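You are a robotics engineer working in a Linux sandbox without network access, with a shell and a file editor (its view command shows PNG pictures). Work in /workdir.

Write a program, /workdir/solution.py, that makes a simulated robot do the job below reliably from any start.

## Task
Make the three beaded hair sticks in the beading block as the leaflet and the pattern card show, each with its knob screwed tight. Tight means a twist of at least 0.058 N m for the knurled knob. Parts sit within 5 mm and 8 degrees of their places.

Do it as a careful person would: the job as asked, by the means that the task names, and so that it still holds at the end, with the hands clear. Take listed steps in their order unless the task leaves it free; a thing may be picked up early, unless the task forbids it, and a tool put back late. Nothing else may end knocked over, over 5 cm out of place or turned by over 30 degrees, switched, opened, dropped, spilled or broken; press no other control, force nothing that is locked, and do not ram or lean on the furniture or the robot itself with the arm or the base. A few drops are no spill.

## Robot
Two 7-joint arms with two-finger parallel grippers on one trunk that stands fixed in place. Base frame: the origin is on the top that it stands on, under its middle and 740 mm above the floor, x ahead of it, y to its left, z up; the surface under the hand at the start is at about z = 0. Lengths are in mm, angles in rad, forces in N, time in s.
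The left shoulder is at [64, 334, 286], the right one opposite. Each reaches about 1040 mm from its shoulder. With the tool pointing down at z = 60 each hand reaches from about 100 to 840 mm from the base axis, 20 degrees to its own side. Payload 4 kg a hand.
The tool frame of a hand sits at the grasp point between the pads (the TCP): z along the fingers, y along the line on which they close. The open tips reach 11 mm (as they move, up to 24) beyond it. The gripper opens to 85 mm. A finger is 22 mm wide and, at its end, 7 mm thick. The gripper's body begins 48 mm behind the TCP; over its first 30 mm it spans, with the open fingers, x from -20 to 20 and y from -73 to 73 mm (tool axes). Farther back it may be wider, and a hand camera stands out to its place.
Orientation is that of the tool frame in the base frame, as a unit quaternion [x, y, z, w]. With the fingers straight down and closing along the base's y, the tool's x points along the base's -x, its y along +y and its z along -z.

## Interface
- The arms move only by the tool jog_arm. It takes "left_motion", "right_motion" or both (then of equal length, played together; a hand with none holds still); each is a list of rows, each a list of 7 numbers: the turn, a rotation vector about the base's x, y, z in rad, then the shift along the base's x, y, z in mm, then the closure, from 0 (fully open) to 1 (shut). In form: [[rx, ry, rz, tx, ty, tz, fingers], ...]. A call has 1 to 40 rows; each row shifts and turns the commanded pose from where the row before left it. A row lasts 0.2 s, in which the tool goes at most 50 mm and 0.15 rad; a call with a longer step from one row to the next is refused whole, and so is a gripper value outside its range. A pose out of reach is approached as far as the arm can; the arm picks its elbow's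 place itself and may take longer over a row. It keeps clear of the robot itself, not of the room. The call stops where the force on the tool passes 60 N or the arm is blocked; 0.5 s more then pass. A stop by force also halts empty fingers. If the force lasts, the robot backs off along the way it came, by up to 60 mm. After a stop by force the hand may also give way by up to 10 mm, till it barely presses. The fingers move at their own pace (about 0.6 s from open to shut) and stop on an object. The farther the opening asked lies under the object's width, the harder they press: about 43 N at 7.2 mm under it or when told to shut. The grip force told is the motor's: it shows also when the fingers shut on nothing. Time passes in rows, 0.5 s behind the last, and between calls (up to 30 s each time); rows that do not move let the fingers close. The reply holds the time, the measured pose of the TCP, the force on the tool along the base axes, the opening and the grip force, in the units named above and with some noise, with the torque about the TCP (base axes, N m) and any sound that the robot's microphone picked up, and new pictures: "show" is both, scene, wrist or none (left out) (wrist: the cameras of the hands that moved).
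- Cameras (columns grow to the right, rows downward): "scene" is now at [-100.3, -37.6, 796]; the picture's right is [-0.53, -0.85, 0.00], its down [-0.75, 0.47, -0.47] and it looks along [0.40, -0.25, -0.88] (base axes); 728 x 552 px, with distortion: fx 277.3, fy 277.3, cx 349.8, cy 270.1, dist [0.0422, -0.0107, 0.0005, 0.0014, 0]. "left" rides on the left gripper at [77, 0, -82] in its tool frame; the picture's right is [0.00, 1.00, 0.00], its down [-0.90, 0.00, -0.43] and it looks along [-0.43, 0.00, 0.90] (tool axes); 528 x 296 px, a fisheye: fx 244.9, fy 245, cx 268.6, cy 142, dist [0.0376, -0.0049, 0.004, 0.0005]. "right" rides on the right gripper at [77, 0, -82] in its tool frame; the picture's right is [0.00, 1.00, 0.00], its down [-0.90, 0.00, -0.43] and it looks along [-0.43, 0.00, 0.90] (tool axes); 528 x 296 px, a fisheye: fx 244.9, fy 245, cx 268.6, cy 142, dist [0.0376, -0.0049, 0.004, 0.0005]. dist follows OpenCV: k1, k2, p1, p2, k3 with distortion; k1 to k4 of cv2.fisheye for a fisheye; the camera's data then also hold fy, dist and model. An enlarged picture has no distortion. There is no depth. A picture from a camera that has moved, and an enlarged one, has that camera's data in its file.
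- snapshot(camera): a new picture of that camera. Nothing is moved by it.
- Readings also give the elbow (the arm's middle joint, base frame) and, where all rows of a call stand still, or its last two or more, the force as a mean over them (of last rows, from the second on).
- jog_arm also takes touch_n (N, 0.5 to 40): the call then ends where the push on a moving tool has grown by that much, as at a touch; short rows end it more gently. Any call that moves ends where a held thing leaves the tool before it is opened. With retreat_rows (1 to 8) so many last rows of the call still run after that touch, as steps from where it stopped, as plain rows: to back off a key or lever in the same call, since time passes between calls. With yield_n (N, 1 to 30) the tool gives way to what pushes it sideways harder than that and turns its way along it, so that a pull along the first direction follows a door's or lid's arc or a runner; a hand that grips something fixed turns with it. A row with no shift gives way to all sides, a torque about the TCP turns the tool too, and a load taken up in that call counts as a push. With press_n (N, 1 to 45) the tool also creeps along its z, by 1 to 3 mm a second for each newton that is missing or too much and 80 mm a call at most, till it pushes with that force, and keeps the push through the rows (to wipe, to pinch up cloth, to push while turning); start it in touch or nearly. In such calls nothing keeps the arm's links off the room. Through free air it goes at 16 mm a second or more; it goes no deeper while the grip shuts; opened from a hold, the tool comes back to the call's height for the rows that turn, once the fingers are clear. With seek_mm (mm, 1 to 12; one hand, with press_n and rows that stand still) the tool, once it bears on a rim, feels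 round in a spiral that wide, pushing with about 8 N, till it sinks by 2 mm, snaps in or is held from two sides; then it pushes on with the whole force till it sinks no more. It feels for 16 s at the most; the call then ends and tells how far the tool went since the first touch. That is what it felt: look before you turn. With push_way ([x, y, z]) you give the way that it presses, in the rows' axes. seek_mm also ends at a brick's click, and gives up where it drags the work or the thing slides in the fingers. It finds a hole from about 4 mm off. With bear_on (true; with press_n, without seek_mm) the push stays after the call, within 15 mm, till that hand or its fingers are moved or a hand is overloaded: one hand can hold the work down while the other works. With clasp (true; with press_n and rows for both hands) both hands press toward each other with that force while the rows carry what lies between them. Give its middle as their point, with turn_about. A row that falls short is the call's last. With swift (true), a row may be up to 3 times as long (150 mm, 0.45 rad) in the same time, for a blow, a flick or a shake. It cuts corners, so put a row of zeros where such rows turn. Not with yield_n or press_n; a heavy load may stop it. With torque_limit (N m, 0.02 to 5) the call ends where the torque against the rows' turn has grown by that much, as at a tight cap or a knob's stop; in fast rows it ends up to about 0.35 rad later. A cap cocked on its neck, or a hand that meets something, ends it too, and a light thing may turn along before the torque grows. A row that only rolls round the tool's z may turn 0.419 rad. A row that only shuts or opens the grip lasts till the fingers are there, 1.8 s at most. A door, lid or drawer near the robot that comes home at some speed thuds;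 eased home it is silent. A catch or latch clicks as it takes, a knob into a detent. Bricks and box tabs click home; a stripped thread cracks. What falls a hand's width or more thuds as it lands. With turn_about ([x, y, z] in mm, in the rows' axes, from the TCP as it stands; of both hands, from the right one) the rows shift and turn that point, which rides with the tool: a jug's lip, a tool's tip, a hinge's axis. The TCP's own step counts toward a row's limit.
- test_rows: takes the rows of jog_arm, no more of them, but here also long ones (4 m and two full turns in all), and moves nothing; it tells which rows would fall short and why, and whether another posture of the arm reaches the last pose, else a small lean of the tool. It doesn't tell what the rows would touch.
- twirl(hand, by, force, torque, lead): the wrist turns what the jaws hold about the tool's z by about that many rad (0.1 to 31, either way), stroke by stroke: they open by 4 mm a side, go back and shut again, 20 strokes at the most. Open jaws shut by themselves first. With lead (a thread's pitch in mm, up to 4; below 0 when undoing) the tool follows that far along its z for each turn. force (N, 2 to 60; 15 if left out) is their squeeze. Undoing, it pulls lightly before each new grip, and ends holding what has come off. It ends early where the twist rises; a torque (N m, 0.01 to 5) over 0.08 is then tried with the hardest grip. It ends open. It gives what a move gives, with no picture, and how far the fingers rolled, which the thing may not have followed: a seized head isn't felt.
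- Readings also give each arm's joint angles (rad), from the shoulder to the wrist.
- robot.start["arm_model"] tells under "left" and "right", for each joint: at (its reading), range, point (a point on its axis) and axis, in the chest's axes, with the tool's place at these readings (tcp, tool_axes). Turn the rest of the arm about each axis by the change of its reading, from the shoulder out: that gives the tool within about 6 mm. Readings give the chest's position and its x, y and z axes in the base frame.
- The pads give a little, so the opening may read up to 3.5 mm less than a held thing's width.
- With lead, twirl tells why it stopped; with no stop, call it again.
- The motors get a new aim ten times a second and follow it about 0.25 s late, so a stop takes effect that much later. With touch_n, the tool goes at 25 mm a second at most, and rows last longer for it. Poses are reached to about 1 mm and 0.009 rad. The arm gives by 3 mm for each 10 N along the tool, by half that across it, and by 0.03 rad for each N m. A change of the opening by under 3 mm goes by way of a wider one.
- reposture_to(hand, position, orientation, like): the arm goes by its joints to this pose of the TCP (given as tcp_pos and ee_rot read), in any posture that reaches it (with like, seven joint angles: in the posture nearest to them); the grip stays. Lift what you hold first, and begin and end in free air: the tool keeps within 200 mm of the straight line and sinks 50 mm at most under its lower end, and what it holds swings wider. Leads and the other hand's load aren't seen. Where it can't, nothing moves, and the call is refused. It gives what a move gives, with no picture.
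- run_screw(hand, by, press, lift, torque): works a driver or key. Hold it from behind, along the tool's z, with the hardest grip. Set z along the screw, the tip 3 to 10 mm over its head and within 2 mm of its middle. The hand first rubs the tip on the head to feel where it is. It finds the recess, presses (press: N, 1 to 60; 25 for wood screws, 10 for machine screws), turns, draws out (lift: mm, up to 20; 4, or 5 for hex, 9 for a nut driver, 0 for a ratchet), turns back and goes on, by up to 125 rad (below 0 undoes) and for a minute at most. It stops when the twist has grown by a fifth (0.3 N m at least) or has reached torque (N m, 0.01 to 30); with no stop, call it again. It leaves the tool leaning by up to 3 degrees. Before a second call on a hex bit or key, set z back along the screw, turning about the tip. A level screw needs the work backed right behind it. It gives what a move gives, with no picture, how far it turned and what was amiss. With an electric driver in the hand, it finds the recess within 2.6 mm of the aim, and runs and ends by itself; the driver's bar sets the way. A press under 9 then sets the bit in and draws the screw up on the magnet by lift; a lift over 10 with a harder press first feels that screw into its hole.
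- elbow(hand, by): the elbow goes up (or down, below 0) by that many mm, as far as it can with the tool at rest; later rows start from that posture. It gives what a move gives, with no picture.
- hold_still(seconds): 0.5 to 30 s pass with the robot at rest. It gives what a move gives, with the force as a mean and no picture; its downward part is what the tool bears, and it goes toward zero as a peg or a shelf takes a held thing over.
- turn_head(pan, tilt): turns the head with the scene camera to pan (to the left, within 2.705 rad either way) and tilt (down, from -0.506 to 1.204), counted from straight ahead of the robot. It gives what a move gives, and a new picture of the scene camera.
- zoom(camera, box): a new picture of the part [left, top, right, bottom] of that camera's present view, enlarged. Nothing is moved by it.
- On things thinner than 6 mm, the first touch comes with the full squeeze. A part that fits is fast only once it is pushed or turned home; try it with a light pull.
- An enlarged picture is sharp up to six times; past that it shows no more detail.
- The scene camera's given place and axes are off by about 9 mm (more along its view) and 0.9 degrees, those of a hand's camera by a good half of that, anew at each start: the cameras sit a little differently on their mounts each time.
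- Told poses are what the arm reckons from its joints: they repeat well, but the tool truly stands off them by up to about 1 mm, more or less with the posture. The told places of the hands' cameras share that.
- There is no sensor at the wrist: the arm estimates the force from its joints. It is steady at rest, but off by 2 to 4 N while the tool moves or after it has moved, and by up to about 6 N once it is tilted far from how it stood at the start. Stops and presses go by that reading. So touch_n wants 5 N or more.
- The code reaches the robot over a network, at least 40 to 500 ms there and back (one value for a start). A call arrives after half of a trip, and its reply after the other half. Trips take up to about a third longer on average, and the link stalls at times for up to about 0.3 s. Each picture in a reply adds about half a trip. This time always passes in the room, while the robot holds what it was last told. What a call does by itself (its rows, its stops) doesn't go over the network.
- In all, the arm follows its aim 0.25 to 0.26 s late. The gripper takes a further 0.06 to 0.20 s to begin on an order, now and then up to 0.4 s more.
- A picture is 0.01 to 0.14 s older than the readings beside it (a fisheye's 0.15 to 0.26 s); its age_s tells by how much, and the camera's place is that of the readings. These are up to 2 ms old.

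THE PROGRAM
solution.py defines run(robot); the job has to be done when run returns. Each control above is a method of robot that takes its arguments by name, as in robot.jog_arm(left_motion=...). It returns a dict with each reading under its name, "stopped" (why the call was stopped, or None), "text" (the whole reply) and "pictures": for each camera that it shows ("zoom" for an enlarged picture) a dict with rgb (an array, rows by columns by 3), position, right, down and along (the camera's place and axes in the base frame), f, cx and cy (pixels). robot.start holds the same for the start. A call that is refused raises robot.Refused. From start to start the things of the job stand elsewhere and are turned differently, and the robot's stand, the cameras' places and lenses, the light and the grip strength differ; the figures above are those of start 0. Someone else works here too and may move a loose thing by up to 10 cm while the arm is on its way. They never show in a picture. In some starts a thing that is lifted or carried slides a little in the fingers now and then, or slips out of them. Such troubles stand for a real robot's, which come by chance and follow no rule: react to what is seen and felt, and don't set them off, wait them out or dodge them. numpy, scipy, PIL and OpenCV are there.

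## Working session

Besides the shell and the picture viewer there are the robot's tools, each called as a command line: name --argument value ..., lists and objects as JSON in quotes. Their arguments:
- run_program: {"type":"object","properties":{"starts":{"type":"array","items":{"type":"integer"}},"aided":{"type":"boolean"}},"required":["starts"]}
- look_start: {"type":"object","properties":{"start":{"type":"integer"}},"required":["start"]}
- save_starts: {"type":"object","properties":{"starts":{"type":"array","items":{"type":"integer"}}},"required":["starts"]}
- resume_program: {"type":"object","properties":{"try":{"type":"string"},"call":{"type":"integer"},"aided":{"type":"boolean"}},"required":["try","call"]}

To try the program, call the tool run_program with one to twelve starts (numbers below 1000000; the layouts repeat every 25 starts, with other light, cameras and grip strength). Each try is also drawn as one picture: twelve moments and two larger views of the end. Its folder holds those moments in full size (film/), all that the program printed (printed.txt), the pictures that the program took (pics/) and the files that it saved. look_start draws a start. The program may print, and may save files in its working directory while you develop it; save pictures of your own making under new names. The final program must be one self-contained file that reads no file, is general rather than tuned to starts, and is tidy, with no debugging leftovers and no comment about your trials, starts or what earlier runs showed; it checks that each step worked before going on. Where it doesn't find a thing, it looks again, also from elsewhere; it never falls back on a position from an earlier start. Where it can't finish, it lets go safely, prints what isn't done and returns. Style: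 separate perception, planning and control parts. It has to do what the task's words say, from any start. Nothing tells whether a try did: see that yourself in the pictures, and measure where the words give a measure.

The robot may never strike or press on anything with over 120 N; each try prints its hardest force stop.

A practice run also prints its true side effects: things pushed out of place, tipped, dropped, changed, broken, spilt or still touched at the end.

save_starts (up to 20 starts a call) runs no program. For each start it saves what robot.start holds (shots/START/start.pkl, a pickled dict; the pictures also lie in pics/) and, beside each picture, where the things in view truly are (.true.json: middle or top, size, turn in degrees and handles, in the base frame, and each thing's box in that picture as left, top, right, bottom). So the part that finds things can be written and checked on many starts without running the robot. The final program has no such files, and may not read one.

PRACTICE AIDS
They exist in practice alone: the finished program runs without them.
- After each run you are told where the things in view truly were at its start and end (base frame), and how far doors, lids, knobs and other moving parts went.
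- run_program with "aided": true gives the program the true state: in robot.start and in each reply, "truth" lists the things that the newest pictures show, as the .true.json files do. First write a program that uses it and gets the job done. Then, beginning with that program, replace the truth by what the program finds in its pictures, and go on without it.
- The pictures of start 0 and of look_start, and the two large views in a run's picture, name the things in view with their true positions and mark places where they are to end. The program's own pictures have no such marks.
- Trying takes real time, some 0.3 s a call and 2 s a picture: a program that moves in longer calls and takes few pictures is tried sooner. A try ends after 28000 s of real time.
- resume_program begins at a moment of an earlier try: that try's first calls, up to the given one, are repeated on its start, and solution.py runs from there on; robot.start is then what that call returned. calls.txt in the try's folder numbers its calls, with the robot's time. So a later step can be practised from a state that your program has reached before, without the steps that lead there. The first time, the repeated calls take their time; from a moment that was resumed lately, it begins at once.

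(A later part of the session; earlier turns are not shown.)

```bash
cd /workdir; cat dev/src/20_planning.py dev/src/21_moves.py
```

```text
# ======================================================================================
# Planning
# ======================================================================================

class Arm:
    """The kinematics of an arm whose joints roll and bend in turn."""
    SWIVELS = np.arange(-1.2, 1.21, 0.2)[:, None]

    def __init__(self, start, side):
        model = start["arm_model"][side]
        points = start["chest position"] + np.array([*model["point"], model["tcp"]]) @ start["chest axes"]
        self.shoulder = at_height(points[0], points[1, 2])
        self.lengths = norm(np.diff(points[1::2], axis=0), axis=1)
        roll = np.sign(model["axis"][0][2])
        self.signs = np.array([roll, 1, -roll, 1, -roll, 1, -roll])
        self.range = np.array(model["range"])

    def place(self, joints):
        """The elbows, wrists and tool poses for rows of joint angles."""
        angles = np.atleast_2d(joints) * self.signs
        upper = Rotation.from_euler("ZY", angles[:, :2])
        fore = upper * Rotation.from_euler("ZY", angles[:, 2:4])
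        tool = fore * Rotation.from_euler("ZYZ", angles[:, 4:] + (0, 0, math.pi))
        elbows = self.shoulder + upper.apply(self.lengths[0] * UP)
        wrists = elbows + fore.apply(self.lengths[1] * UP)
        poses = np.tile(np.eye(4), (len(angles), 1, 1))
        poses[:, :3, :3], poses[:, :3, 3] = tool.as_matrix(), wrists + tool.apply(self.lengths[2] * UP)
        return elbows, wrists, poses

    def postures(self, poses):
        """Joint angles along a row of poses, for each swivel of the elbow and both ways of the wrist."""
        upper, fore, hand = self.lengths
        poses = np.repeat(poses, len(self.SWIVELS), axis=0)
        swivels = np.resize(self.SWIVELS, (len(poses), 1))
        reach = poses[:, :3, 3] - hand * poses[:, :3, 2] - self.shoulder
        span, ahead = norm(reach, axis=1, keepdims=True), unit(reach)
        side = unit(np.cross(UP, ahead))
        along = np.minimum((upper ** 2 + span ** 2 - fore ** 2) / (2 * span), upper)
        out = np.cos(swivels) * np.cross(ahead, side) + np.sin(swivels) * side
        elbows = along * ahead + np.sqrt(upper ** 2 - along ** 2) * out
        way = np.where(np.sum(elbows[:, :2] * ahead[:, :2], axis=1) < 0, -1, 1)
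        first = np.column_stack([np.arctan2(way * elbows[:, 1], way * elbows[:, 0]),
                                 way * np.arccos(unit(elbows)[:, 2])])
        turned = Rotation.from_euler("ZY", first)
        x, y, z = turned.inv().apply(reach - elbows).T
        second = np.column_stack([np.arctan2(y, x), np.arctan2(np.hypot(x, y), z)])
        rest = (turned * Rotation.from_euler("ZY", second)).inv().as_matrix() @ poses[:, :3, :3]
        third = np.column_stack([np.arctan2(rest[:, 1, 2], rest[:, 0, 2]), np.arccos(np.clip(rest[:, 2, 2], -1, 1)),
                                 np.arctan2(-rest[:, 2, 1], rest[:, 2, 0])])
        both = [np.hstack([first, second, wrist]) for wrist in (third, third * (1, -1, 1) + (math.pi, 0, math.pi))]
        rows = wrap(np.stack(both, 1) * self.signs).reshape(-1, len(self.SWIVELS), 2, 7)
        for before, row in zip(rows, rows[1:]):
            swapped = np.abs(wrap(row[:, 0, 4] - before[:, 0, 4])) > math.pi / 2
            row[swapped] = row[swapped, ::-1]
        return rows.reshape(len(rows), -1, 7).swapaxes(0, 1)

    def slack(self, joints):
        """How far each joint is from the nearer end of its range."""
        return np.minimum(joints - self.range[:, 0], self.range[:, 1] - joints)

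    def column(self):
        return Box.rod(at_height(self.shoulder, 0), self.shoulder, 52)

    def links(self, joints):
        elbows, wrists, _ = self.place(joints)
        return [Box.rod(self.shoulder, elbows[0], 58), Box.rod(elbows[0], wrists[0], 50)]


HEAD_STAND = [Box.rod((0, 0, 0), (0, 0, 30), 52), Box.rod((0, 0, 0), (0, 0, 800), 28),
              Box.spanning(np.eye(4), (-110, -35, 55), (85, 35, 135), pad=6),
              Box.rod((-90, -35, 800), (20, 0, 800), 85)]
CAMERA_MOUNT = frame((77, 0, -82), (0, 1, 0), (-0.43, 0, 0.90))


def finger_reach(opening):
    """How far the fingertips stand beyond the TCP."""
    link = 57.15
    return 24.3 - link + math.sqrt(link ** 2 - (opening / 2 - 5.5) ** 2)


def hand_boxes(tool, opening):
    """The pads, then the fingers' links, the cameras and the body up to the wrist."""
    inner, tip = opening / 2, finger_reach(opening)
    pads = [Box.spanning(tool, (-11, side * inner, low), (11, side * (inner + thick), high))
            for side in (-1, 1) for thick, low, high in ((8, tip - 14, tip), (14, tip - 38, tip - 14))]
    knuckle, joint = np.array([0, 56 + opening / 12, -63 - 0.28 * opening]), np.array([0, inner + 26, tip - 51])
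    links = [Box(tool @ frame(side * (knuckle + joint) / 2, z=side * (joint - knuckle)),
                 (12, 4, norm(joint - knuckle) / 2), pad=3) for side in np.array([(1, -1, 1), (1, 1, 1)])]
    spans = [((-12, -inner - 31, tip - 60), (12, inner + 31, tip - 40)), ((-18, -42, -93), (18, 42, -40)),
             ((-12, -knuckle[1] - 4, -93), (12, knuckle[1] + 4, knuckle[2])),
             ((40, -18, -103), (95, 18, -64)), ((30, -44, -168), (76, 44, -122))]
    return (pads + links + [Box.spanning(tool, low, high, pad=3) for low, high in spans]
            + [Box.rod(*carry(tool, [(0, 0, -112), (0, 0, -310)]), 44)])


@functools.lru_cache(maxsize=None)
def hand_balls(opening):
    return np.vstack([box.balls(15 if box.pad else 7) for box in hand_boxes(np.eye(4), opening)])


AMPLE = 40.0


def least_gap(centres, radii, solids):
    """The least gap between balls and solids, counted up to AMPLE."""
    centres, radii = centres.reshape(-1, 3), np.broadcast_to(radii, centres.shape[:-1]).ravel()
    reach = radii[:, None] + AMPLE
    low, high = (centres - reach).min(0), (centres + reach).max(0)
    return min([AMPLE] + [np.min(solid.distance(centres) - radii) for solid in solids
                          if (solid.high > low).all() and (solid.low < high).all()])


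def cheapest_first(options, work_out):
    """The plans for the options, by their whole cost.  Each option comes with a cost of its own."""
    queue = [(cost, k, option, None) for k, (cost, option) in enumerate(options)]
    heapq.heapify(queue)
    while queue:
        cost, k, option, plan = heapq.heappop(queue)
        if plan is not None:
            yield plan
        elif (plan := work_out(*option)) is not None:
            plan.cost += cost
            heapq.heappush(queue, (plan.cost, k, option, plan))


def seconds(start, end):
    """About how long the joints take from one posture to another."""
    change = np.abs(end - start)
    return 3 * change.max(-1) + 0.3 * change.sum(-1)


@dataclass
class Plan:
    """Tool poses to pass on straight lines, and the arm's posture at each of them."""
    way: list
    joints: np.ndarray
    opening: float
    cost: float
    held: np.ndarray = None


class Planner:
    """Finds postures and routes for one arm.  The fingers may come nearer to `floors` than to `solids`."""
    LEAST_GAP, FAIR_GAP, TRAVEL_GAP = 1.5, 8.0, 15.0

    def __init__(self, arm, joints, solids, floors):
        self.arm, self.joints, self.solids, self.floors = arm, joints, solids, floors

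    def hand_gap(self, poses, opening, load=None, floors_only=False):
        poses, balls = np.reshape(poses, (-1, 4, 4)), hand_balls(round(opening))
        if load is not None:
            balls = np.vstack([balls, load.balls(10)])
        centres = balls[:, :3] @ poses[:, :3, :3].swapaxes(1, 2) + poses[:, None, :3, 3]
        gap = least_gap(centres, balls[:, 3], self.floors) + self.FAIR_GAP - self.LEAST_GAP
        return gap if floors_only else min(gap, least_gap(centres, balls[:, 3], self.solids))

    def arm_gap(self, joints):
        """The gap of the links to the solids, and of the hand to its own upper arm."""
        elbows, wrists, poses = self.arm.place(joints)
        shoulder, parts = self.arm.shoulder, np.linspace(0, 1, 9)[:, None, None]
        links = np.concatenate([shoulder + (0.4 + 0.6 * parts) * (elbows - shoulder),
                                elbows + parts * (wrists - elbows)])
        radii = np.repeat([52, 44], 9)[:, None]
        balls = hand_balls(40)[::5]
        hand = balls[:, :3] @ poses[:, :3, :3].swapaxes(1, 2) + poses[:, None, :3, 3] - shoulder
        upper = unit(elbows - shoulder)[:, None]
        nearest = np.clip(np.sum(hand * upper, axis=2, keepdims=True), 0, self.arm.lengths[0]) * upper
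        folded = np.min(norm(hand - nearest, axis=2) - balls[:, 3]) - 56
        return min(folded, least_gap(links, radii, self.solids + self.floors))

    def tightness(self, gap):
        return 0.15 * max(self.FAIR_GAP - gap, 0) ** 2 + 0.01 * (AMPLE - gap)

    def plan(self, way, opening, held=None):
        """The best postures for a way, or None if the hand or the arm cannot go it."""
        poses, marks = [way[0]], [0]
        for start, end in zip(way, way[1:]):
            poses += between(start, end, 25, 0.2)
            marks.append(len(poses) - 1)
        rows = self.arm.postures(np.array(poses))
        slack = self.arm.slack(rows).min(1)
        jumps = np.abs(np.diff(rows[:, :, 4:], axis=1)).max((1, 2), initial=0)
        usable = np.nonzero((slack.min(1) > 0.025) & (slack[:, 3] > 0.2 * (rows[:, :, 3].min(1) < 1))
                            & (jumps < 0.6))[0]
        if not len(usable) or (gap := self.hand_gap(poses, opening)) < self.LEAST_GAP:
            return None
        costs = (0.25 * seconds(self.joints, rows[:, 0]) + 2.5 * np.repeat(self.arm.SWIVELS ** 2, 2)
                 + 10 * np.maximum(0.15 - slack, 0).sum(1) + 3 * jumps
                 + 5 * np.maximum(0.3 - np.abs(rows[:, :, 5]).min(1), 0)
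                 + np.maximum(np.abs(rows[:, :, [4, 6]]).max(1) - (1.5, 2), 0) @ (4, 2))

        def with_arm(joints):
            arm_gap = self.arm_gap(joints)
            cost = self.tightness(gap) + self.tightness(arm_gap / 3)
            return Plan(way, joints[marks], opening, cost, held) if arm_gap > 6 else None

        return next(cheapest_first([(costs[k], (rows[k],)) for k in usable], with_arm), None)

    def is_straight_on(self, start, end, joints, opening, load):
        """Whether a pose with these joint angles is near enough to go there on a straight line."""
        change = np.abs(joints - self.joints)
        if change[:6].max() > 0.5 or change[6] > 1.1:
            return False
        needed = min(self.FAIR_GAP, self.hand_gap([start, end], opening, load) - 1)
        return self.hand_gap(between(start, end, 15, 0.12), opening, load) >= needed

    def route(self, goal, opening, load):
        """Postures to pass, each reached from the last by turning all joints evenly."""
        def gap_at(joints):
            return min(self.hand_gap(self.arm.place(joints)[2], opening, load), self.arm_gap(joints))

        def is_clear(start, end):
            joints = np.linspace(start, end, math.ceil(np.abs(end - start).max() / 0.04) + 2)
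            places = self.arm.place(joints)[2][:, :3, 3]
            if (Box.rod(places[0], places[-1] + 1e-6, 160).distance(places).max() > 0
                    or places[:, 2].min() < places[[0, -1], 2].min() - 35):
                return False
            ends = [gap_at(joints[k]) - 3 for k in (0, -1)]
            if min(ends) >= self.TRAVEL_GAP:
                return gap_at(joints) >= self.TRAVEL_GAP
            first, middle, last = np.array_split(joints, 3)
            return all(gap_at(part) >= min(self.TRAVEL_GAP, needed)
                       for part, needed in ((first, ends[0]), (middle, np.mean(ends) + 3), (last, ends[1]))
                       if len(part))

        if is_clear(self.joints, goal):
            return [goal]
        nodes = [self.joints, goal, *(joints for joints in self.waypoints(goal) if gap_at(joints) > 25)]
        queue, done = [(0.0, 0.0, [0])], set()
        while queue:
            _, spent, path = heapq.heappop(queue)
            if path[-1] in done or (len(path) > 1 and not is_clear(nodes[path[-2]], nodes[path[-1]])):
                continue
            if path[-1] == 1:
                return [nodes[k] for k in path[1:]]
            done.add(path[-1])
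            for k in set(range(len(nodes))) - done if len(path) < 5 else {1}:
                total = spent + 2 + seconds(nodes[path[-1]], nodes[k])
                heapq.heappush(queue, (total + (k != 1) * (2 + seconds(nodes[k], goal)), total, path + [k]))
        return None

    def waypoints(self, goal):
        """Postures above both ends of a route, and raised ones along it."""
        found = []
        for joints in (self.joints, goal):
            pose = self.arm.place(joints)[2][0]
            for higher in (*(moved(pose, rise * UP) for rise in (70, 150, 260)), backed(pose, 100)):
                postures = self.arm.postures(higher[None])[:, 0]
                found.append(postures[np.argmin(seconds(joints, postures))])
        chance = np.random.default_rng(0)
        for part in np.linspace(0, 1, 28):
            raised = chance.normal((0, -0.3, 0, -0.15, 0, 0, 0), (0.25, 0.2, 0.1, 0.25, 0.3, 0.3, 0.3))
            found.append(self.joints + part * (goal - self.joints) + raised)
        return [joints for joints in found if self.arm.slack(joints).min() > 0.1]


# ---- The ways of the hands -----------------------------------------------------------

HOVER, NEAR = 170.0, 55.0
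STICK_OPENING = 28.0
ALL_ROUND = np.radians(np.arange(0, 360, 15))


def approach(pose):
    return [backed(pose, HOVER), backed(pose, NEAR), pose]


def plans_to(planner, poses, opening):
    """Plans for any one of the poses."""
    return cheapest_first([(0.0, ([pose], opening)) for pose in poses], planner.plan)


def lean_cost(lean):
    return 0.0 if lean == 0 else 6 + 4 * abs(lean)


def look_plans(planner, place, opening):
    """Plans for a look down at a place, by choice from where the hand can go on to it."""
    def work_out(facing, lean):
        pose = tool_pose(place + 30 * UP, facing, lean)
        way = approach(pose)
        eye = (way[0] @ CAMERA_MOUNT)[:3, 3]
        if not in_plain_sight(eye, place, planner.solids):
            return None
        plan = planner.plan(way, opening)
        if plan is None and (plan := planner.plan(way[:1], opening)):
            plan.cost += 12
        return plan

    return cheapest_first([(lean_cost(lean), (facing, lean)) for facing in ALL_ROUND[::2]
                           for lean in np.radians([0, 20, -20, 40, -35])], work_out)


def is_upright(pose):
    return tilt_of(pose) < 0.12


def standing_lean(shape, held):
    """The tool's lean at which a held part stands upright, or None if no fit lean does that."""
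    for x, y, z in [held[:3, 2]] + [-held[:3, 2]] * (not shape.has_top):
        lean = math.atan2(x, -z)
        if abs(y) < 0.2 and deg(-50) < lean < deg(80):
            return lean
    return None


def is_square(shape, held):
    """Whether a held part stands straight in the fingers, with the pads flat on its sides."""
    spin = wrap(azimuth(held[:3, 0]) - math.pi / 2, shape.pitch)
    return abs(held[2, 2]) > 0.995 and (shape.is_round or abs(spin) < 0.05)


def sides_of(shape, pose):
    """From where a part can be taken: a cost, the tool's facing and the width between the pads."""
    if not is_upright(pose):
        across = shape.width if shape is CUBE else 2 * shape.radius
        return [(0, azimuth(pose[:3, 2]) + k * math.pi / 2, width)
                for k, width in enumerate([across, shape.height] * 2) if k % 2 == 0 or tilt_of(pose) > 1.4]
    if shape.is_round:
        return [(0, facing, shape.width) for facing in ALL_ROUND]
    offs = wrap(ALL_ROUND, shape.pitch)
    return [(0 if abs(off) < 0.05 else 12, azimuth(pose[:3, 0]) + math.pi / 2 + facing,
             2 * shape.radius * math.cos(shape.pitch / 2 - abs(off))) for facing, off in zip(ALL_ROUND, offs)]


def grasp_plans(planner, fit):
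    """Plans to take a part.  The best hold it square; the next best let it be stood up."""
    shape, pose = fit.shape, fit.pose
    low = 3.0 * shape.has_top
    grip_point = carry(pose, (0, 0, -low))

    def purpose_cost(facing, lean):
        final = standing_lean(shape, inverse(tool_pose(grip_point, facing, lean)) @ pose)
        if final is None:
            return 40 + lean_cost(lean)
        return lean_cost(lean) if is_upright(pose) else 2 * abs(lean) + 8 * max(-final, 0.3 * final)

    def work_out(facing, lean, roll, width):
        level = tool_pose(grip_point, facing, lean)
        tool = moved(level, turn=roll * level[:3, 0])
        span = width + shape.height * abs(math.sin(roll))

        def gripping(offset, depth):
            return tool @ frame((-offset, 0, depth - finger_reach(width)))

        def is_off_the_floor(grip):
            return planner.hand_gap(grip, span, floors_only=True) >= planner.FAIR_GAP

        grips = []
        for offset in (0, 3.5, -3.5, 7, -7) if lean == 0 else -np.sign(lean) * np.array([3.5, 6, 8]):
            depths = [depth for depth in np.arange(5, -low - 0.1, -0.5) if is_off_the_floor(gripping(offset, depth))]
            grips += [(0.25 * abs(offset) + 0.4 * (5 - depth) - 3 * min(depth, 0) + 0.25 * (12 - play),
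                       gripping(offset, depth), span + play)
                      for depth in depths[:5:4] for play in (12, 7)]
        grips = [(cost + planner.tightness(gap), cost, grip, opening) for cost, grip, opening in grips
                 if (gap := planner.hand_gap(grip, opening)) >= planner.LEAST_GAP]
        for _, cost, grip, opening in sorted(grips, key=lambda entry: entry[0])[:2]:
            if plan := planner.plan(approach(grip), opening, inverse(grip) @ tool @ inverse(level) @ pose):
                plan.cost += cost
                return plan
        return None

    def is_roomy(facing, lean, roll, width):
        """A quick look at the hand's bulk, before its fingers are placed."""
        level = tool_pose(grip_point, facing, lean)
        return planner.hand_gap(backed(moved(level, turn=roll * level[:3, 0]), 40), width) > -12

    options = [(cost + purpose_cost(facing, lean) + 14 * (roll != 0), (facing, lean, roll, width))
               for cost, facing, width in sides_of(shape, pose) for roll in np.radians([0, 12, -12])
               for lean in np.radians([0, 12, -12, 25, -25, 36, -35, 48, 58, 68])]
    return cheapest_first(options, lambda *option: work_out(*option) if is_roomy(*option) else None)


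def free_spots(bench, planner, taker, near):
    """Bare places on the table, each with a cost, that one arm reaches and from which `taker` lifts straight up."""
    spots = grid(bench.block, (-60, 420), (-190, 130), 10).reshape(-1, 3)
    gaps = np.min([solid.distance(spots + height * UP) - room for solid in planner.solids + planner.floors[1:]
                   for height, room in ((10, 0), (150, 30))], axis=0)
    own, other = (norm((spots - arm.shoulder)[:, :2], axis=1) for arm in (planner.arm, taker))
    costs = (0.3 * np.maximum(70 - gaps, 0) + 0.1 * np.abs(np.clip(other, 320, 580) - other)
             + 0.2 * np.maximum(own - 760, 0) + 0.005 * norm(spots - near, axis=1))
    chosen = []
    for k in np.argsort(costs):
        if len(chosen) < 6 and gaps[k] > 22 and all(apart(spots[k], spot) > 40 for _, spot in chosen):
            chosen.append((costs[k], spots[k]))
    return chosen


def laying_plans(planner, spots, shape, held, present, opening):
    """Plans to put a held part down at one of the spots.

    It is stood up, or so nearly that it settles upright; failing that, the tool keeps its `present` lean.
    """
    def work_out(spot, facing, lean):
        tool = tool_pose(spot, facing, lean)
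        axis = abs((tool @ held)[2, 2])
        height = shape.height / 2 * axis + shape.width / 2 * math.sqrt(max(1 - axis ** 2, 0))
        tool = moved(tool, spot + (height + 0.5) * UP - carry(tool, held[:3, 3]))
        for drop in np.arange(0, 14, 0.5):
            raised = moved(tool, drop * UP)
            if planner.hand_gap(raised, shape.width, floors_only=True) >= planner.FAIR_GAP - 0.5:
                if plan := planner.plan([moved(raised, up * UP) for up in (110, 15, 0)], opening, held):
                    plan.cost += drop
                return plan
        return None

    leans, standing = [(60.0, present)], standing_lean(shape, held)
    if standing is not None:
        leans += [(10 * short, standing - np.sign(standing) * short)
                  for short in np.radians([0, 9, 18]) if short < abs(standing) - deg(20) or short == 0]
    return cheapest_first([(cost + lean_price, (spot, facing, lean)) for cost, spot in spots
                           for facing in ALL_ROUND[::2] for lean_price, lean in leans], work_out)


CLEARANCE = 27.0


def over_pin(shape, held, facing, tip, rise):
    """The tool pose that has a held part upright, with its underside `rise` above a pin's tip."""
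    tool = tool_pose(tip, facing, standing_lean(shape, held))
    return moved(tool, tip + (rise + shape.height / 2) * UP - carry(tool, held[:3, 3]))


def threading_plans(planner, bench, stack, shape, held, opening):
    """Plans to bring a held part down a pin.  Faceted beads are turned as the leaflet shows them."""
    row = azimuth(bench.block[:3, 0])
    facings = ALL_ROUND if shape.is_round else row + (shape is CUBE) * math.pi / 4 + shape.pitch * np.arange(shape.sides)

    def work_out(facing, depth):
        plan = planner.plan([over_pin(shape, held, facing, stack.tip, rise)
                             for rise in (CLEARANCE + 35, CLEARANCE, -depth)], opening, held)
        if plan and shape is KNOB:
            plan.cost += 2 * abs(plan.joints[-1, 6] - 1.0)
        return plan

    depths = [THREAD_RUN + 3] if shape is KNOB else np.arange(stack.bare + 4, 12, -8)
    return cheapest_first([(3.0 * k, (facing, depth)) for facing in facings for k, depth in enumerate(depths)], work_out)


def stick_grasp_plans(planner, stick, standing_cost):
    """Plans to take a lying stick by its collar.  `standing_cost` tells how a grip suits what follows."""
    def work_out(roll, lean):
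        tool = moved(tool_pose(stick[:3, 3], azimuth(stick[:3, 2]), lean), turn=roll * stick[:3, 2])
        for depth in np.arange(8, -0.1, -1):
            grip = tool @ frame((5, 0, depth - finger_reach(2 * COLLAR)))
            if planner.hand_gap(grip, STICK_OPENING, floors_only=True) >= planner.FAIR_GAP + 0.5:
                plan = planner.plan(approach(grip), STICK_OPENING, inverse(grip) @ stick)
                if plan is None or standing_cost(lean) is None:
                    return None
                plan.cost += standing_cost(lean)
                return plan
        return None

    return cheapest_first([(3 * abs(roll) + 6 * abs(lean + deg(20)), (roll, lean))
                           for roll in np.radians([0, 12, -12, 22, -22, 32, -32])
                           for lean in np.radians([0, -10, -20, -30, 12])], work_out)


def over_hole(held, facing, hole, rise):
    """The tool pose that has a held stick upright, with its point `rise` above a hole."""
    fingers = np.cross(held[:3, 2], np.cross(UP, held[:3, 2]))
    return frame(hole + (rise - POINT) * UP, heading(facing)) @ inverse(frame(held[:3, 3], fingers, held[:3, 2]))


def standing_plans(planner, hole, held):
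    """Plans to put a held stick into a hole, to draw the open hand away and to raise it."""
    def work_out(facing):
        way = [over_hole(held, facing, hole, rise) for rise in (75, 18, -HOLE_DEPTH - 2)]
        return planner.plan(way + [moved(way[-1], rise * UP - 30 * heading(facing)) for rise in (10, 125)],
                            STICK_OPENING, held)

    return cheapest_first([(0.0, (facing,)) for facing in np.radians(np.arange(0, 360, 7.5))], work_out)


def holding_plans(planner, stack, behind):
    """Plans to hold a standing stick by its shaft, from about the azimuth `behind`.

    The hand lies so flat, with its camera below, that the other one can turn above it.
    """
    def work_out(facing, lean):
        grip = backed(tool_pose(stack.hole + 30 * UP, facing, lean), 8)
        near = backed(grip, 32)
        return planner.plan([moved(near, 45 * heading(facing) + 150 * UP), near, grip], STICK_OPENING)

    return cheapest_first([(abs(turn) + 4 * abs(lean + deg(48)), (behind + turn, lean))
                           for turn in np.radians(np.arange(-75, 76, 7.5)) for lean in np.radians([-45, -48, -52])], work_out)
```

```bash
cd /workdir; cat dev/src/12_parts.py dev/src/13_model.py dev/src/40_survey.py
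```

```text
# ---- Beads and knobs -----------------------------------------------------------------

@dataclass(eq=False)
class Part:
    """A bead or knob on the table.  `fit` is its pose, once it has been seen from near by."""
    colour: str
    place: np.ndarray
    votes: int = 1
    fit: Fit = None

    @property
    def shape(self):
        return KIT[self.colour]

    @property
    def is_sure(self):
        """Marks on the pale table can pass for a white bead in a view or two."""
        return self.colour != "white" or self.votes > 2 or self.fit is not None

    def box(self):
        return Box.rod(self.place - UP, self.place + UP, self.shape.radius + (1 if self.fit else 2.5))


def in_plain_sight(eye, point, solids):
    way = point + np.linspace(0, 0.85, 60)[:, None] * (eye - point)
    return all(solid.distance(way).min() > 0 for solid in solids)


def coloured_spots(rgb, step):
    """Colour and pixels of each patch that has a part's size."""
    hue, saturation, value = hsv(smooth(rgb, 0.7))
    for names, (middle, spread) in FAMILIES.items():
        strong = saturation > (0.42 if names == GOLDEN else 0.3)
        mask = (np.abs(wrap(hue - middle, 360)) < spread) & strong & (value > 0.15)
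        mask = cv2.morphologyEx(np.uint8(mask), cv2.MORPH_CLOSE, np.ones((3, 3), np.uint8))
        for patch in blobs(mask):
            sides = sorted(cv2.minAreaRect(np.float32(np.column_stack(patch) * step))[1])
            if 70 < len(patch[0]) * step ** 2 < 650 and sides[0] > 8 and sides[1] < 36:
                yield hue_name(hue[patch]), patch


def white_spots(rgb, step, on_mat):
    """A white bead shows as a dark hole in a ring that is bright all round."""
    _, saturation, value = hsv(rgb)
    ring, value = ring_kernel(5, 6.5, step), smooth(value, 1 / step)
    level, tint = (cv2.filter2D(channel, -1, ring) for channel in (value, saturation))
    around = cv2.filter2D(value, -1, ring_kernel(13, 18, step))
    hole = (cv2.erode(value, np.uint8(ring > 0)) - value) / (level + 0.01)
    hole *= (tint < 0.22) & (level > 0.35) & (level > around * np.where(on_mat, 1.1, 0.92))
    return [("white", ([row], [column])) for row, column in peaks(hole, 0.05, 8)]


def spot_parts(views, area, solids, mat):
    """The parts that the views show within a grid of points, best attested first."""
    points, step = area + 10 * UP, norm(area[0, 1] - area[0, 0])
    on_mat = mat.box.distance(area) < 1 if mat else False
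    groups = []
    for view in views:
        rgb = view.sample(points)
        for colour, patch in [*coloured_spots(rgb, step), *white_spots(rgb, step, on_mat)]:
            point = points[patch].mean(0)
            if unit(view.eye - point)[2] < 0.6 or not in_plain_sight(view.eye, point, solids):
                continue
            top = (9 if colour == "white" else 7) + (MAT_HEIGHT if mat and mat.inside(point) > 0 else 0)
            point = view.on_level(view.project(point), top)
            group = next((group for group in groups
                          if alike(group[0][0], colour) and apart(group[0][1], point) < 13), None)
            if group is None:
                groups.append(group := [])
            group.append((colour, point))
    parts = []
    for group in sorted(groups, key=lambda group: (group[0][0] == "white", -len(group))):
        colours, places = zip(*group)
        part = Part(max(colours, key=colours.count), np.median(places, axis=0), len(group))
        if all(apart(part.place, other.place) > 12 for other in parts):
            parts.append(part)
    return sorted(parts, key=lambda part: -part.votes)


def upright_poses(shape, place, floor):
    return [(frame(at_height(place, floor + shape.height / 2), heading(spin)), LEVEL + turning(UP))
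            for spin in np.arange(0, shape.pitch - 0.1, 0.2)]


def resting_poses(shape, place, mat):
    """Each way that a part can rest at a place, with the freedoms that it then has."""
    depth = mat.inside(place) if mat else -100
    for floor in [0.0] * bool(depth < 3) + [MAT_HEIGHT] * bool(depth > -6):
        yield from upright_poses(shape, place, floor)
        for way in np.arange(0, math.pi * (2 if shape.has_top else 1), 0.2):
            yield frame(at_height(place, floor + shape.width / 2), UP, heading(way)), LEVEL + turning(UP)
    if -shape.radius - 3 < depth < 4:
        hinge = np.cross(mat.inward(place), UP)
        for slope in (0.35, 0.6, 0.85):
            height = shape.width / 2 * math.sin(slope) + shape.height / 2 * (math.cos(slope) - 1)
            for pose, _ in upright_poses(shape, place, height):
                pose = moved(pose, turn=hinge * slope)
                yield pose, LEVEL + turning(hinge) + sliding(UP) + turning(pose[:3, 2]) * (not shape.is_round)


def locate(shape, guesses, views, reach):
    """The best fit to all views, from pairs of a rough pose and its freedoms."""
    rough = []
    for pose, freedoms in guesses:
        pose = sweep(shape, pose, views[-1], reach).pose
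        rough.append((sum(sweep(shape, pose, view, 1).evidence for view in views), pose, freedoms))
    rough.sort(key=lambda entry: -entry[0])
    return best_of(refine(shape, pose, views, freedoms) for _, pose, freedoms in rough[:5])


def colour_at(view, place, radius):
    disc = grid(frame(place, view.pose[:3, 0], view.eye - place), (-radius, radius), (-radius, radius), 0.5)
    return colour_of(view.sample(disc))


def is_shown(fit, colour, view):
    """Whether a view has both the edges and the colour of a fit."""
    return sweep(fit.shape, fit.pose, view, 1).quality > 0.24 and alike(colour, colour_at(view, fit.place, 6))


def measure_part(part, views, mat):
    """The part's colour and pose from close views, or None if it is not at its place."""
    fits = {colour: locate(KIT[colour], resting_poses(KIT[colour], part.place, mat), views,
                           3 if part.fit else 8)
            for colour in KIT if alike(colour, part.colour)}
    colour = max(fits, key=lambda name: fits[name].evidence + 4 * (name == part.colour))
    return (colour, fits[colour]) if is_shown(fits[colour], colour, views[-1]) else None


def measure_held(shape, expected, tool, view):
    """A held part's pose in the tool's frame.  Between the pads it can only slide and swing."""
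    pose, hinge = tool @ expected, tool[:3, 1]
    ahead = unit(np.cross(hinge, pose[:3, 2]))

    def fit_with(swings, freedoms):
        slides = [moved(pose, ahead * k, hinge * swing) for k in np.arange(-7, 7.1, 0.5) for swing in swings]
        rough = max(slides, key=lambda trial: sweep(shape, trial, view, 0).evidence - 0.5 * norm(trial - pose))
        return refine(shape, rough, [view], sliding(ahead, hinge) + freedoms, stiffness=0.3)

    straight, swung = fit_with([0], []), fit_with(np.arange(-0.3, 0.31, 0.1), turning(hinge))
    fit = swung if swung.quality > straight.quality + 0.06 else straight
    return Fit(shape, inverse(tool) @ fit.pose, fit.found, fit.sought)


# ---- Sticks --------------------------------------------------------------------------

@dataclass(eq=False)
class Stick:
    """A lying stick.  Until it is seen from near by, its place is unsure along the line of sight."""
    pose: np.ndarray
    seen_from: np.ndarray

    def box(self):
        return stick_box(self.pose, 8)

    def is_near(self, other):
        return abs(self.pose[:3, 2] @ other.pose[:3, 2]) > 0.9 and other.box().distance(self.pose[:3, 3]) < 16

    def cradle(self):
        """The piece of the cradle under its shaft."""
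        on_table = frame(at_height(self.pose[:3, 3], 0), UP, at_height(self.pose[:3, 2], 0))
        return Box.spanning(on_table, (0, -28, POINT), (24, 28, 0), pad=4)


def stick_box(pose, radius=COLLAR):
    return Box.rod(*carry(pose, [(0, 0, POINT), (0, 0, TIP)]), radius)


def line_strength(image, way, length, middles):
    """How far lines at `middles` pixels along `way` all stand out from both their sides."""
    def nearby(source, distance, direction):
        return np.roll(source, np.round(-distance * heading(direction)[:2]).astype(int), (1, 0))

    line = np.mean([nearby(image, k, way) for k in np.linspace(-length / 2, length / 2, 9)], axis=0)
    line -= np.maximum(nearby(line, 4, way + math.pi / 2), nearby(line, 4, way - math.pi / 2))
    return np.min([nearby(line, middle, way) for middle in middles], axis=0)


def spot_sticks(view, others, area, solids):
    """The lying sticks in a view, each a dark line that goes on as a golden one.  Other views tell their height."""
    points, step = area + 14 * UP, norm(area[0, 1] - area[0, 0])
    hue, saturation, value = hsv(view.sample(points))
    dark = smooth(-np.log(value + 0.1) / 2, 0.6)
    gold = smooth(saturation * (np.abs(hue - HUES["brass"] - 3) < 10) * (value > 0.2), 0.6)
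    ways = np.arange(0, 2 * math.pi, deg(3))
    scores = np.array([np.minimum(line_strength(dark, way, 30 / step, np.array([-75, -48, -21]) / step),
                                  line_strength(gold, way, 24 / step, np.array([18, 50]) / step))
                       for way in ways])
    row = frame((0, 0, 0), area[0, 1] - area[0, 0])
    sticks = []
    for at in peaks(scores.max(0), 0.06, 4)[:12]:
        way = carry(row, heading(ways[scores[:, at[0], at[1]].argmax()]))
        stick = Stick(frame(points[at], UP, way), view.eye)
        if in_plain_sight(view.eye, points[at], solids) and not any(map(stick.is_near, sticks)):
            ends = carry(stick.pose, [(0, 0, POINT), (0, 0, TIP)])
            helpers = [other for other in others if other is not view and other.shows(ends, 10).all()]
            stick.pose = measure_stick(stick, helpers + [view])
            sticks += [stick] * (stick.pose is not None)
    return sticks


def shows_pin(pose, view):
    """Whether a golden line stands out from its surroundings where a stick has its pin."""
    across = unit(np.cross(pose[:3, 2], view.eye - pose[:3, 3]))
    line = carry(pose, [(0, 0, z) for z in range(15, 56, 4)])
    hue, saturation, _ = hsv(view.sample(line + np.array([-8, 8, -1, 0, 1])[:, None, None] * across))
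    return (abs(np.median(hue[2:]) - HUES["brass"] - 3) < 8
            and np.median(saturation[2:].max(0) - saturation[:2].max(0)) > 0.1)


def measure_stick(stick, views):
    """A lying stick's pose, in its cradle or on the table, or None if it is not there."""
    place, along = stick.pose[:3, 3], unit(at_height(stick.pose[:3, 2], 0))
    sight, across = place - stick.seen_from, np.cross(UP, along)
    rising, guesses = (sliding(UP) + turning(across, by=0.015)) * (len(views) > 1), []
    for height, slide, swing in itertools.product((20.0, COLLAR), (-4, 6, 16), np.arange(-0.06, 0.07, 0.03)):
        pose = moved(frame(place, UP, along), sight * (height - place[2]) / sight[2] + slide * along, swing * UP)
        guesses.append((pose, LEVEL + turning(UP, by=0.015) + rising))
    fit = locate(STICK, guesses, views, 7)
    is_there = sweep(STICK, fit.pose, views[-1], 1).quality > 0.24 and shows_pin(fit.pose, views[-1])
    return fit.pose if is_there else None


def measure_held_stick(expected, tool, views):
    """A held stick's pose in the tool's frame."""
    pose = tool @ expected
    along, hinge = pose[:3, 2], tool[:3, 1]
    across = np.cross(hinge, along)
    slides = [moved(pose, along * k + across * m, hinge * swing)
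              for k in np.arange(-9, 9.1, 1.5) for m in (0, -3, 3) for swing in np.arange(-0.18, 0.19, 0.045)]
    slides.sort(key=lambda trial: norm(trial - pose) - sum(sweep(STICK, trial, view, 0).evidence for view in views))
    freedoms = sliding(along, across, hinge) + turning(hinge, across, by=0.012)
    fit = best_of(refine(STICK, trial, views, freedoms, stiffness=0.3) for trial in [pose, *slides[:3]])
    return Fit(STICK, inverse(tool) @ fit.pose, fit.found, fit.sought)


def tip_height(hole):
    return hole[2] - HOLE_DEPTH + TIP - POINT


def measure_tip(view, hole, bare):
    """The tip of the stick that stands loosely in a hole, with `bare` mm of its pin showing."""
    pin = Shape([(radius, z - TIP) for radius, z in [(PIN_END[0][0], TIP - min(bare, 25)), *PIN_END]])
    place = at_height(hole, tip_height(hole))
    for reach in (8, 1.5):
        place = sweep(pin, frame(place, z=place - hole), view, reach).place
    fit = refine(pin, frame(place, z=place - hole), [view], LEVEL)
    golden = colour_at(view, fit.place - 3 * UP, 1.5) in GOLDEN
    return fit.place if fit.quality > 0.38 and golden else None


# ---- What is known of the bench ------------------------------------------------------

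@dataclass(eq=False)
class Stack:
    """A hole of the block, and what has been built in it."""
    hole: np.ndarray
    wanted: tuple = ()
    standing: bool = False
    beads: int = 0
    capped: bool = False
    tight: bool = False

    @property
    def tip(self):
        return at_height(self.hole, tip_height(self.hole))

    @property
    def bare(self):
        """The length of pin above the beads."""
        return TIP - COLLAR - sum(KIT[colour].height for colour in self.wanted[:self.beads])

    @property
    def seat(self):
        """The height at which the next part comes to rest."""
        return self.tip[2] - self.bare

    def solids(self):
        """The stick is loose in its hole, so these leave room for its lean."""
        collar = self.tip - (TIP - COLLAR) * UP
        top = self.tip + (6 if self.capped else -6) * UP
        return [Box.rod(self.hole, collar, 8), Box.rod(collar, top, 15)] if self.standing else []

    def undone(self):
        """What is still to do here, in words."""
        beads = [f"the {colour} bead is not on" for colour in self.wanted[self.beads:]]
        return ["it is not in the block"] * (not self.standing) + beads + ["its knob is not tight"] * (not self.tight)


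@dataclass
class Bench:
    block: np.ndarray
    stacks: list = field(default_factory=list)
    boards: list = field(default_factory=list)
    mat: Mat = None
    parts: list = field(default_factory=list)
    sticks: list = field(default_factory=list)
    cradle: list = field(default_factory=list)

    SPAN = (-450, 680), (-320, 300)

    def area(self, step):
        return grid(self.block, *self.SPAN, step)

    def pose(self, x, y, z, facing, lean=0):
        """A tool pose in the block's frame, with its angles in degrees."""
        return self.block @ tool_pose((x, y, z), deg(facing), deg(lean))

    def table(self):
        return Box.spanning(self.block, (-1500, -1500, -100), (1500, 1500, 0))

    def tall_things(self, but=None):
        """What can hide a part.  Until both boards are found, all behind the block may be one."""
        half = BLOCK_SIZE * (0.5, 0.5, 0)
        solids = [Box.spanning(self.block, -half, half + BLOCK_SIZE[2] * UP, pad=0.5),
                  Box.spanning(self.block, (-half[0] - 22, -11, 0), (half[0] + 22, 11, 5), pad=2)]
        solids += [board.box() for board in self.boards]
        if len(self.boards) < 2:
            solids.append(Box.spanning(self.block, (-450, 130, 0), (700, 450, 280)))
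        solids += [solid for stack in self.stacks if stack is not but for solid in stack.solids()]
        solids += [stick.box() for stick in self.sticks if stick is not but]
        return solids + ([] if but in self.sticks and self.in_cradle(but) else self.cradle)

    def in_cradle(self, stick):
        return any(box.distance(carry(stick.pose, (0, 0, POINT / 2))) < 0 for box in self.cradle)

    def obstacles(self, but=None):
        """All that a hand keeps clear of, other than the table and the mat."""
        pegs = [Box.rod(peg - 2 * UP, peg + 2 * UP, 2.5) for peg in (self.mat.pegs if self.mat else ())]
        parts = [part.box() for part in self.parts if part is not but and part.is_sure]
        return self.tall_things(but) + pegs + parts

    def note(self, parts):
        """Add the parts that are not known yet."""
        self.parts += [part for part in parts if all(apart(part.place, known.place) > 14 for known in self.parts)]


# ======================================================================================
# The job
# ======================================================================================

class Survey:
    """Looks the bench over.  Its stations are tool poses about the block: x, y, z, facing, lean."""
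    BOARD_STATIONS = [(370, -90, 340, -90, -20), (190, -90, 340, -90, -20), (10, -90, 340, -90, -20)]
    TABLE_STATIONS = [(20, -150, 330, -90), (370, -150, 330, -90), (370, 20, 330, 90), (20, 20, 330, 90)]
    STICK_STATION = (-130, 10, 330, 0)
    HOLE_STATIONS = {"right": [(10, 0, 200, 90), (0, 0, 130, 90), (20, 0, 150, 0), (10, -10, 130, -80),
                               (20, -30, 200, -80)],
                     "left": [(-60, 10, 190, -55), (-60, 10, 170, 0, 20), (-40, 0, 130, 0, 45), (-30, 10, 150, 55, 10)]}
    SHIFTS = [(0, 0, 0), (60, -30, 20), (-50, -50, 40)]
    REST = {"left": [(-380, 290, 430, 0), (-450, 250, 450, 0)],
            "right": [(90, -150, 200, -90, -35), (120, -150, 240, -90, -30)]}

    def __init__(self, station):
        self.station = station
        self.left, self.right = station.left, station.right
        self.shifts = itertools.cycle(self.SHIFTS)

    @property
    def bench(self):
        return self.station.bench

    def visit(self, hand, stations, shift=(0, 0, 0)):
        """Go to each station that can be reached, and pause there."""
        for station in stations:
            if self.station.go_to(hand, (*np.add(station[:3], shift), *station[3:])):
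                yield station

    def rest(self, hand):
        if not self.station.go_to(hand, *self.REST[hand.side], opening=60):
            raise Trouble(f"the {hand.side} hand cannot get out of the way")

    def run(self):
        """Find everything, and read the pattern."""
        self.station.bench = bench = Bench(self.find_block())
        for hand in (self.left, self.right):
            hand.glide(moved(hand.aim, np.clip(380 - hand.aim[2, 3], 0, 80) * UP))
        self.rest(self.left)
        board_views = self.find_boards()
        views = [view for _ in self.visit(self.right, self.TABLE_STATIONS) for view in self.right.scan()]
        wide_views = [view for view in board_views + views if view.fisheye]
        bench.block = self.calibrate(self.right, wide_views, doubt=20)
        if len(boards := find_boards(board_views)) == 2:
            bench.boards = boards
        holes = carry(bench.block, HOLES if numbered_forwards(wide_views, bench.block) else HOLES[::-1])
        bench.stacks = [Stack(at_height(hole, BLOCK_SIZE[2]), wanted)
                        for hole, wanted in zip(holes, self.read_card(board_views))]
        self.rest(self.right)
        stick_views = [self.left.look() for _ in self.visit(self.left, [self.STICK_STATION])]
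        self.calibrate(self.left, stick_views, doubt=0.7)
        self.note_sticks(stick_views + views)
        bench.cradle = [stick.cradle() for stick in bench.sticks]
        self.note_parts(views)

    def find_block(self):
        robot, ahead = self.station.robot, (400, -100)
        pictures = itertools.chain(
            robot.start["pictures"].values(),
            (robot.turn_head(pan=pan, tilt=tilt)["pictures"]["scene"] for tilt in (1.1, 0.8) for pan in (-0.8, -0.2, 0.4)))
        for picture in pictures:
            if (block := find_block(View(picture, np.eye(4)), ahead, 650)) is not None:
                return block
        raise Trouble("the beading block is not to be seen")

    def find_boards(self):
        views = []
        for shift in self.SHIFTS:
            views += [self.right.look() for _ in self.visit(self.right, self.BOARD_STATIONS[::-1], shift)]
            self.bench.boards = find_boards(views)
            if len(self.bench.boards) == 2:
                return views
        raise Trouble("the leaflet and the pattern card are not both to be seen")

    def read_card(self, views):
        for shift in [*self.SHIFTS, None]:
            if pattern := find_pattern(views, self.bench.boards):
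                return pattern
            if shift:
                views = [view for _ in self.visit(self.right, self.BOARD_STATIONS, shift) for view in self.right.scan()]
        raise Trouble("the pattern card cannot be read")

    def calibrate(self, hand, far_views, doubt):
        """Find how the hand's camera sits, from the block's holes; give the block's frame."""
        bench, views = self.bench, []
        if doubt > 1 and (block := find_block(far_views[-1], bench.block[:3, 3], 170)) is not None:
            bench.block = block
        for shift in self.SHIFTS:
            views += [hand.look() for _ in self.visit(hand, self.HOLE_STATIONS[hand.side], np.multiply(shift, 0.4))]
            if (block := calibrate(far_views + views, bench.block, doubt)) is not None:
                return block
        raise Trouble(f"the {hand.side} camera does not make out the block's holes")

    def note_sticks(self, views):
        bench, views = self.bench, [view for view in views if view.fisheye]
        solids = [board.box() for board in bench.boards] + [box for stack in bench.stacks for box in stack.solids()]
        bench.sticks = []
        for view in views:
            if len(bench.sticks) < sum(not stack.standing for stack in bench.stacks):
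                bench.sticks += [stick for stick in spot_sticks(view, views, bench.area(2), solids)
                                 if not any(map(stick.is_near, bench.sticks))]

    def hiding_things(self):
        return [*self.bench.tall_things(), *HEAD_STAND, self.left.arm.column(), self.right.arm.column()]

    def note_parts(self, views):
        bench = self.bench
        bench.mat = bench.mat or find_mat([view for view in views if view.fisheye], bench.area(1.5))
        parts = spot_parts(views, bench.area(1.5), self.hiding_things(), bench.mat)
        bench.parts = [part for part in parts if part.votes > 1 or part.is_sure]

    def note_parts_around(self, views, place, reach):
        area = grid(frame(at_height(place, 0)), (-reach, reach), (-reach, reach), 1.5)
        self.bench.note(part for part in spot_parts(views, area, self.hiding_things(), self.bench.mat)
                        if part.is_sure or part.votes > 1)

    def search(self):
        """Look the whole table over again, from other places each time."""
        shift = next(self.shifts)
        views = [view for _ in self.visit(self.right, self.TABLE_STATIONS, shift) for view in self.right.scan()]
        self.note_sticks(views)
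        self.note_parts(views)
```

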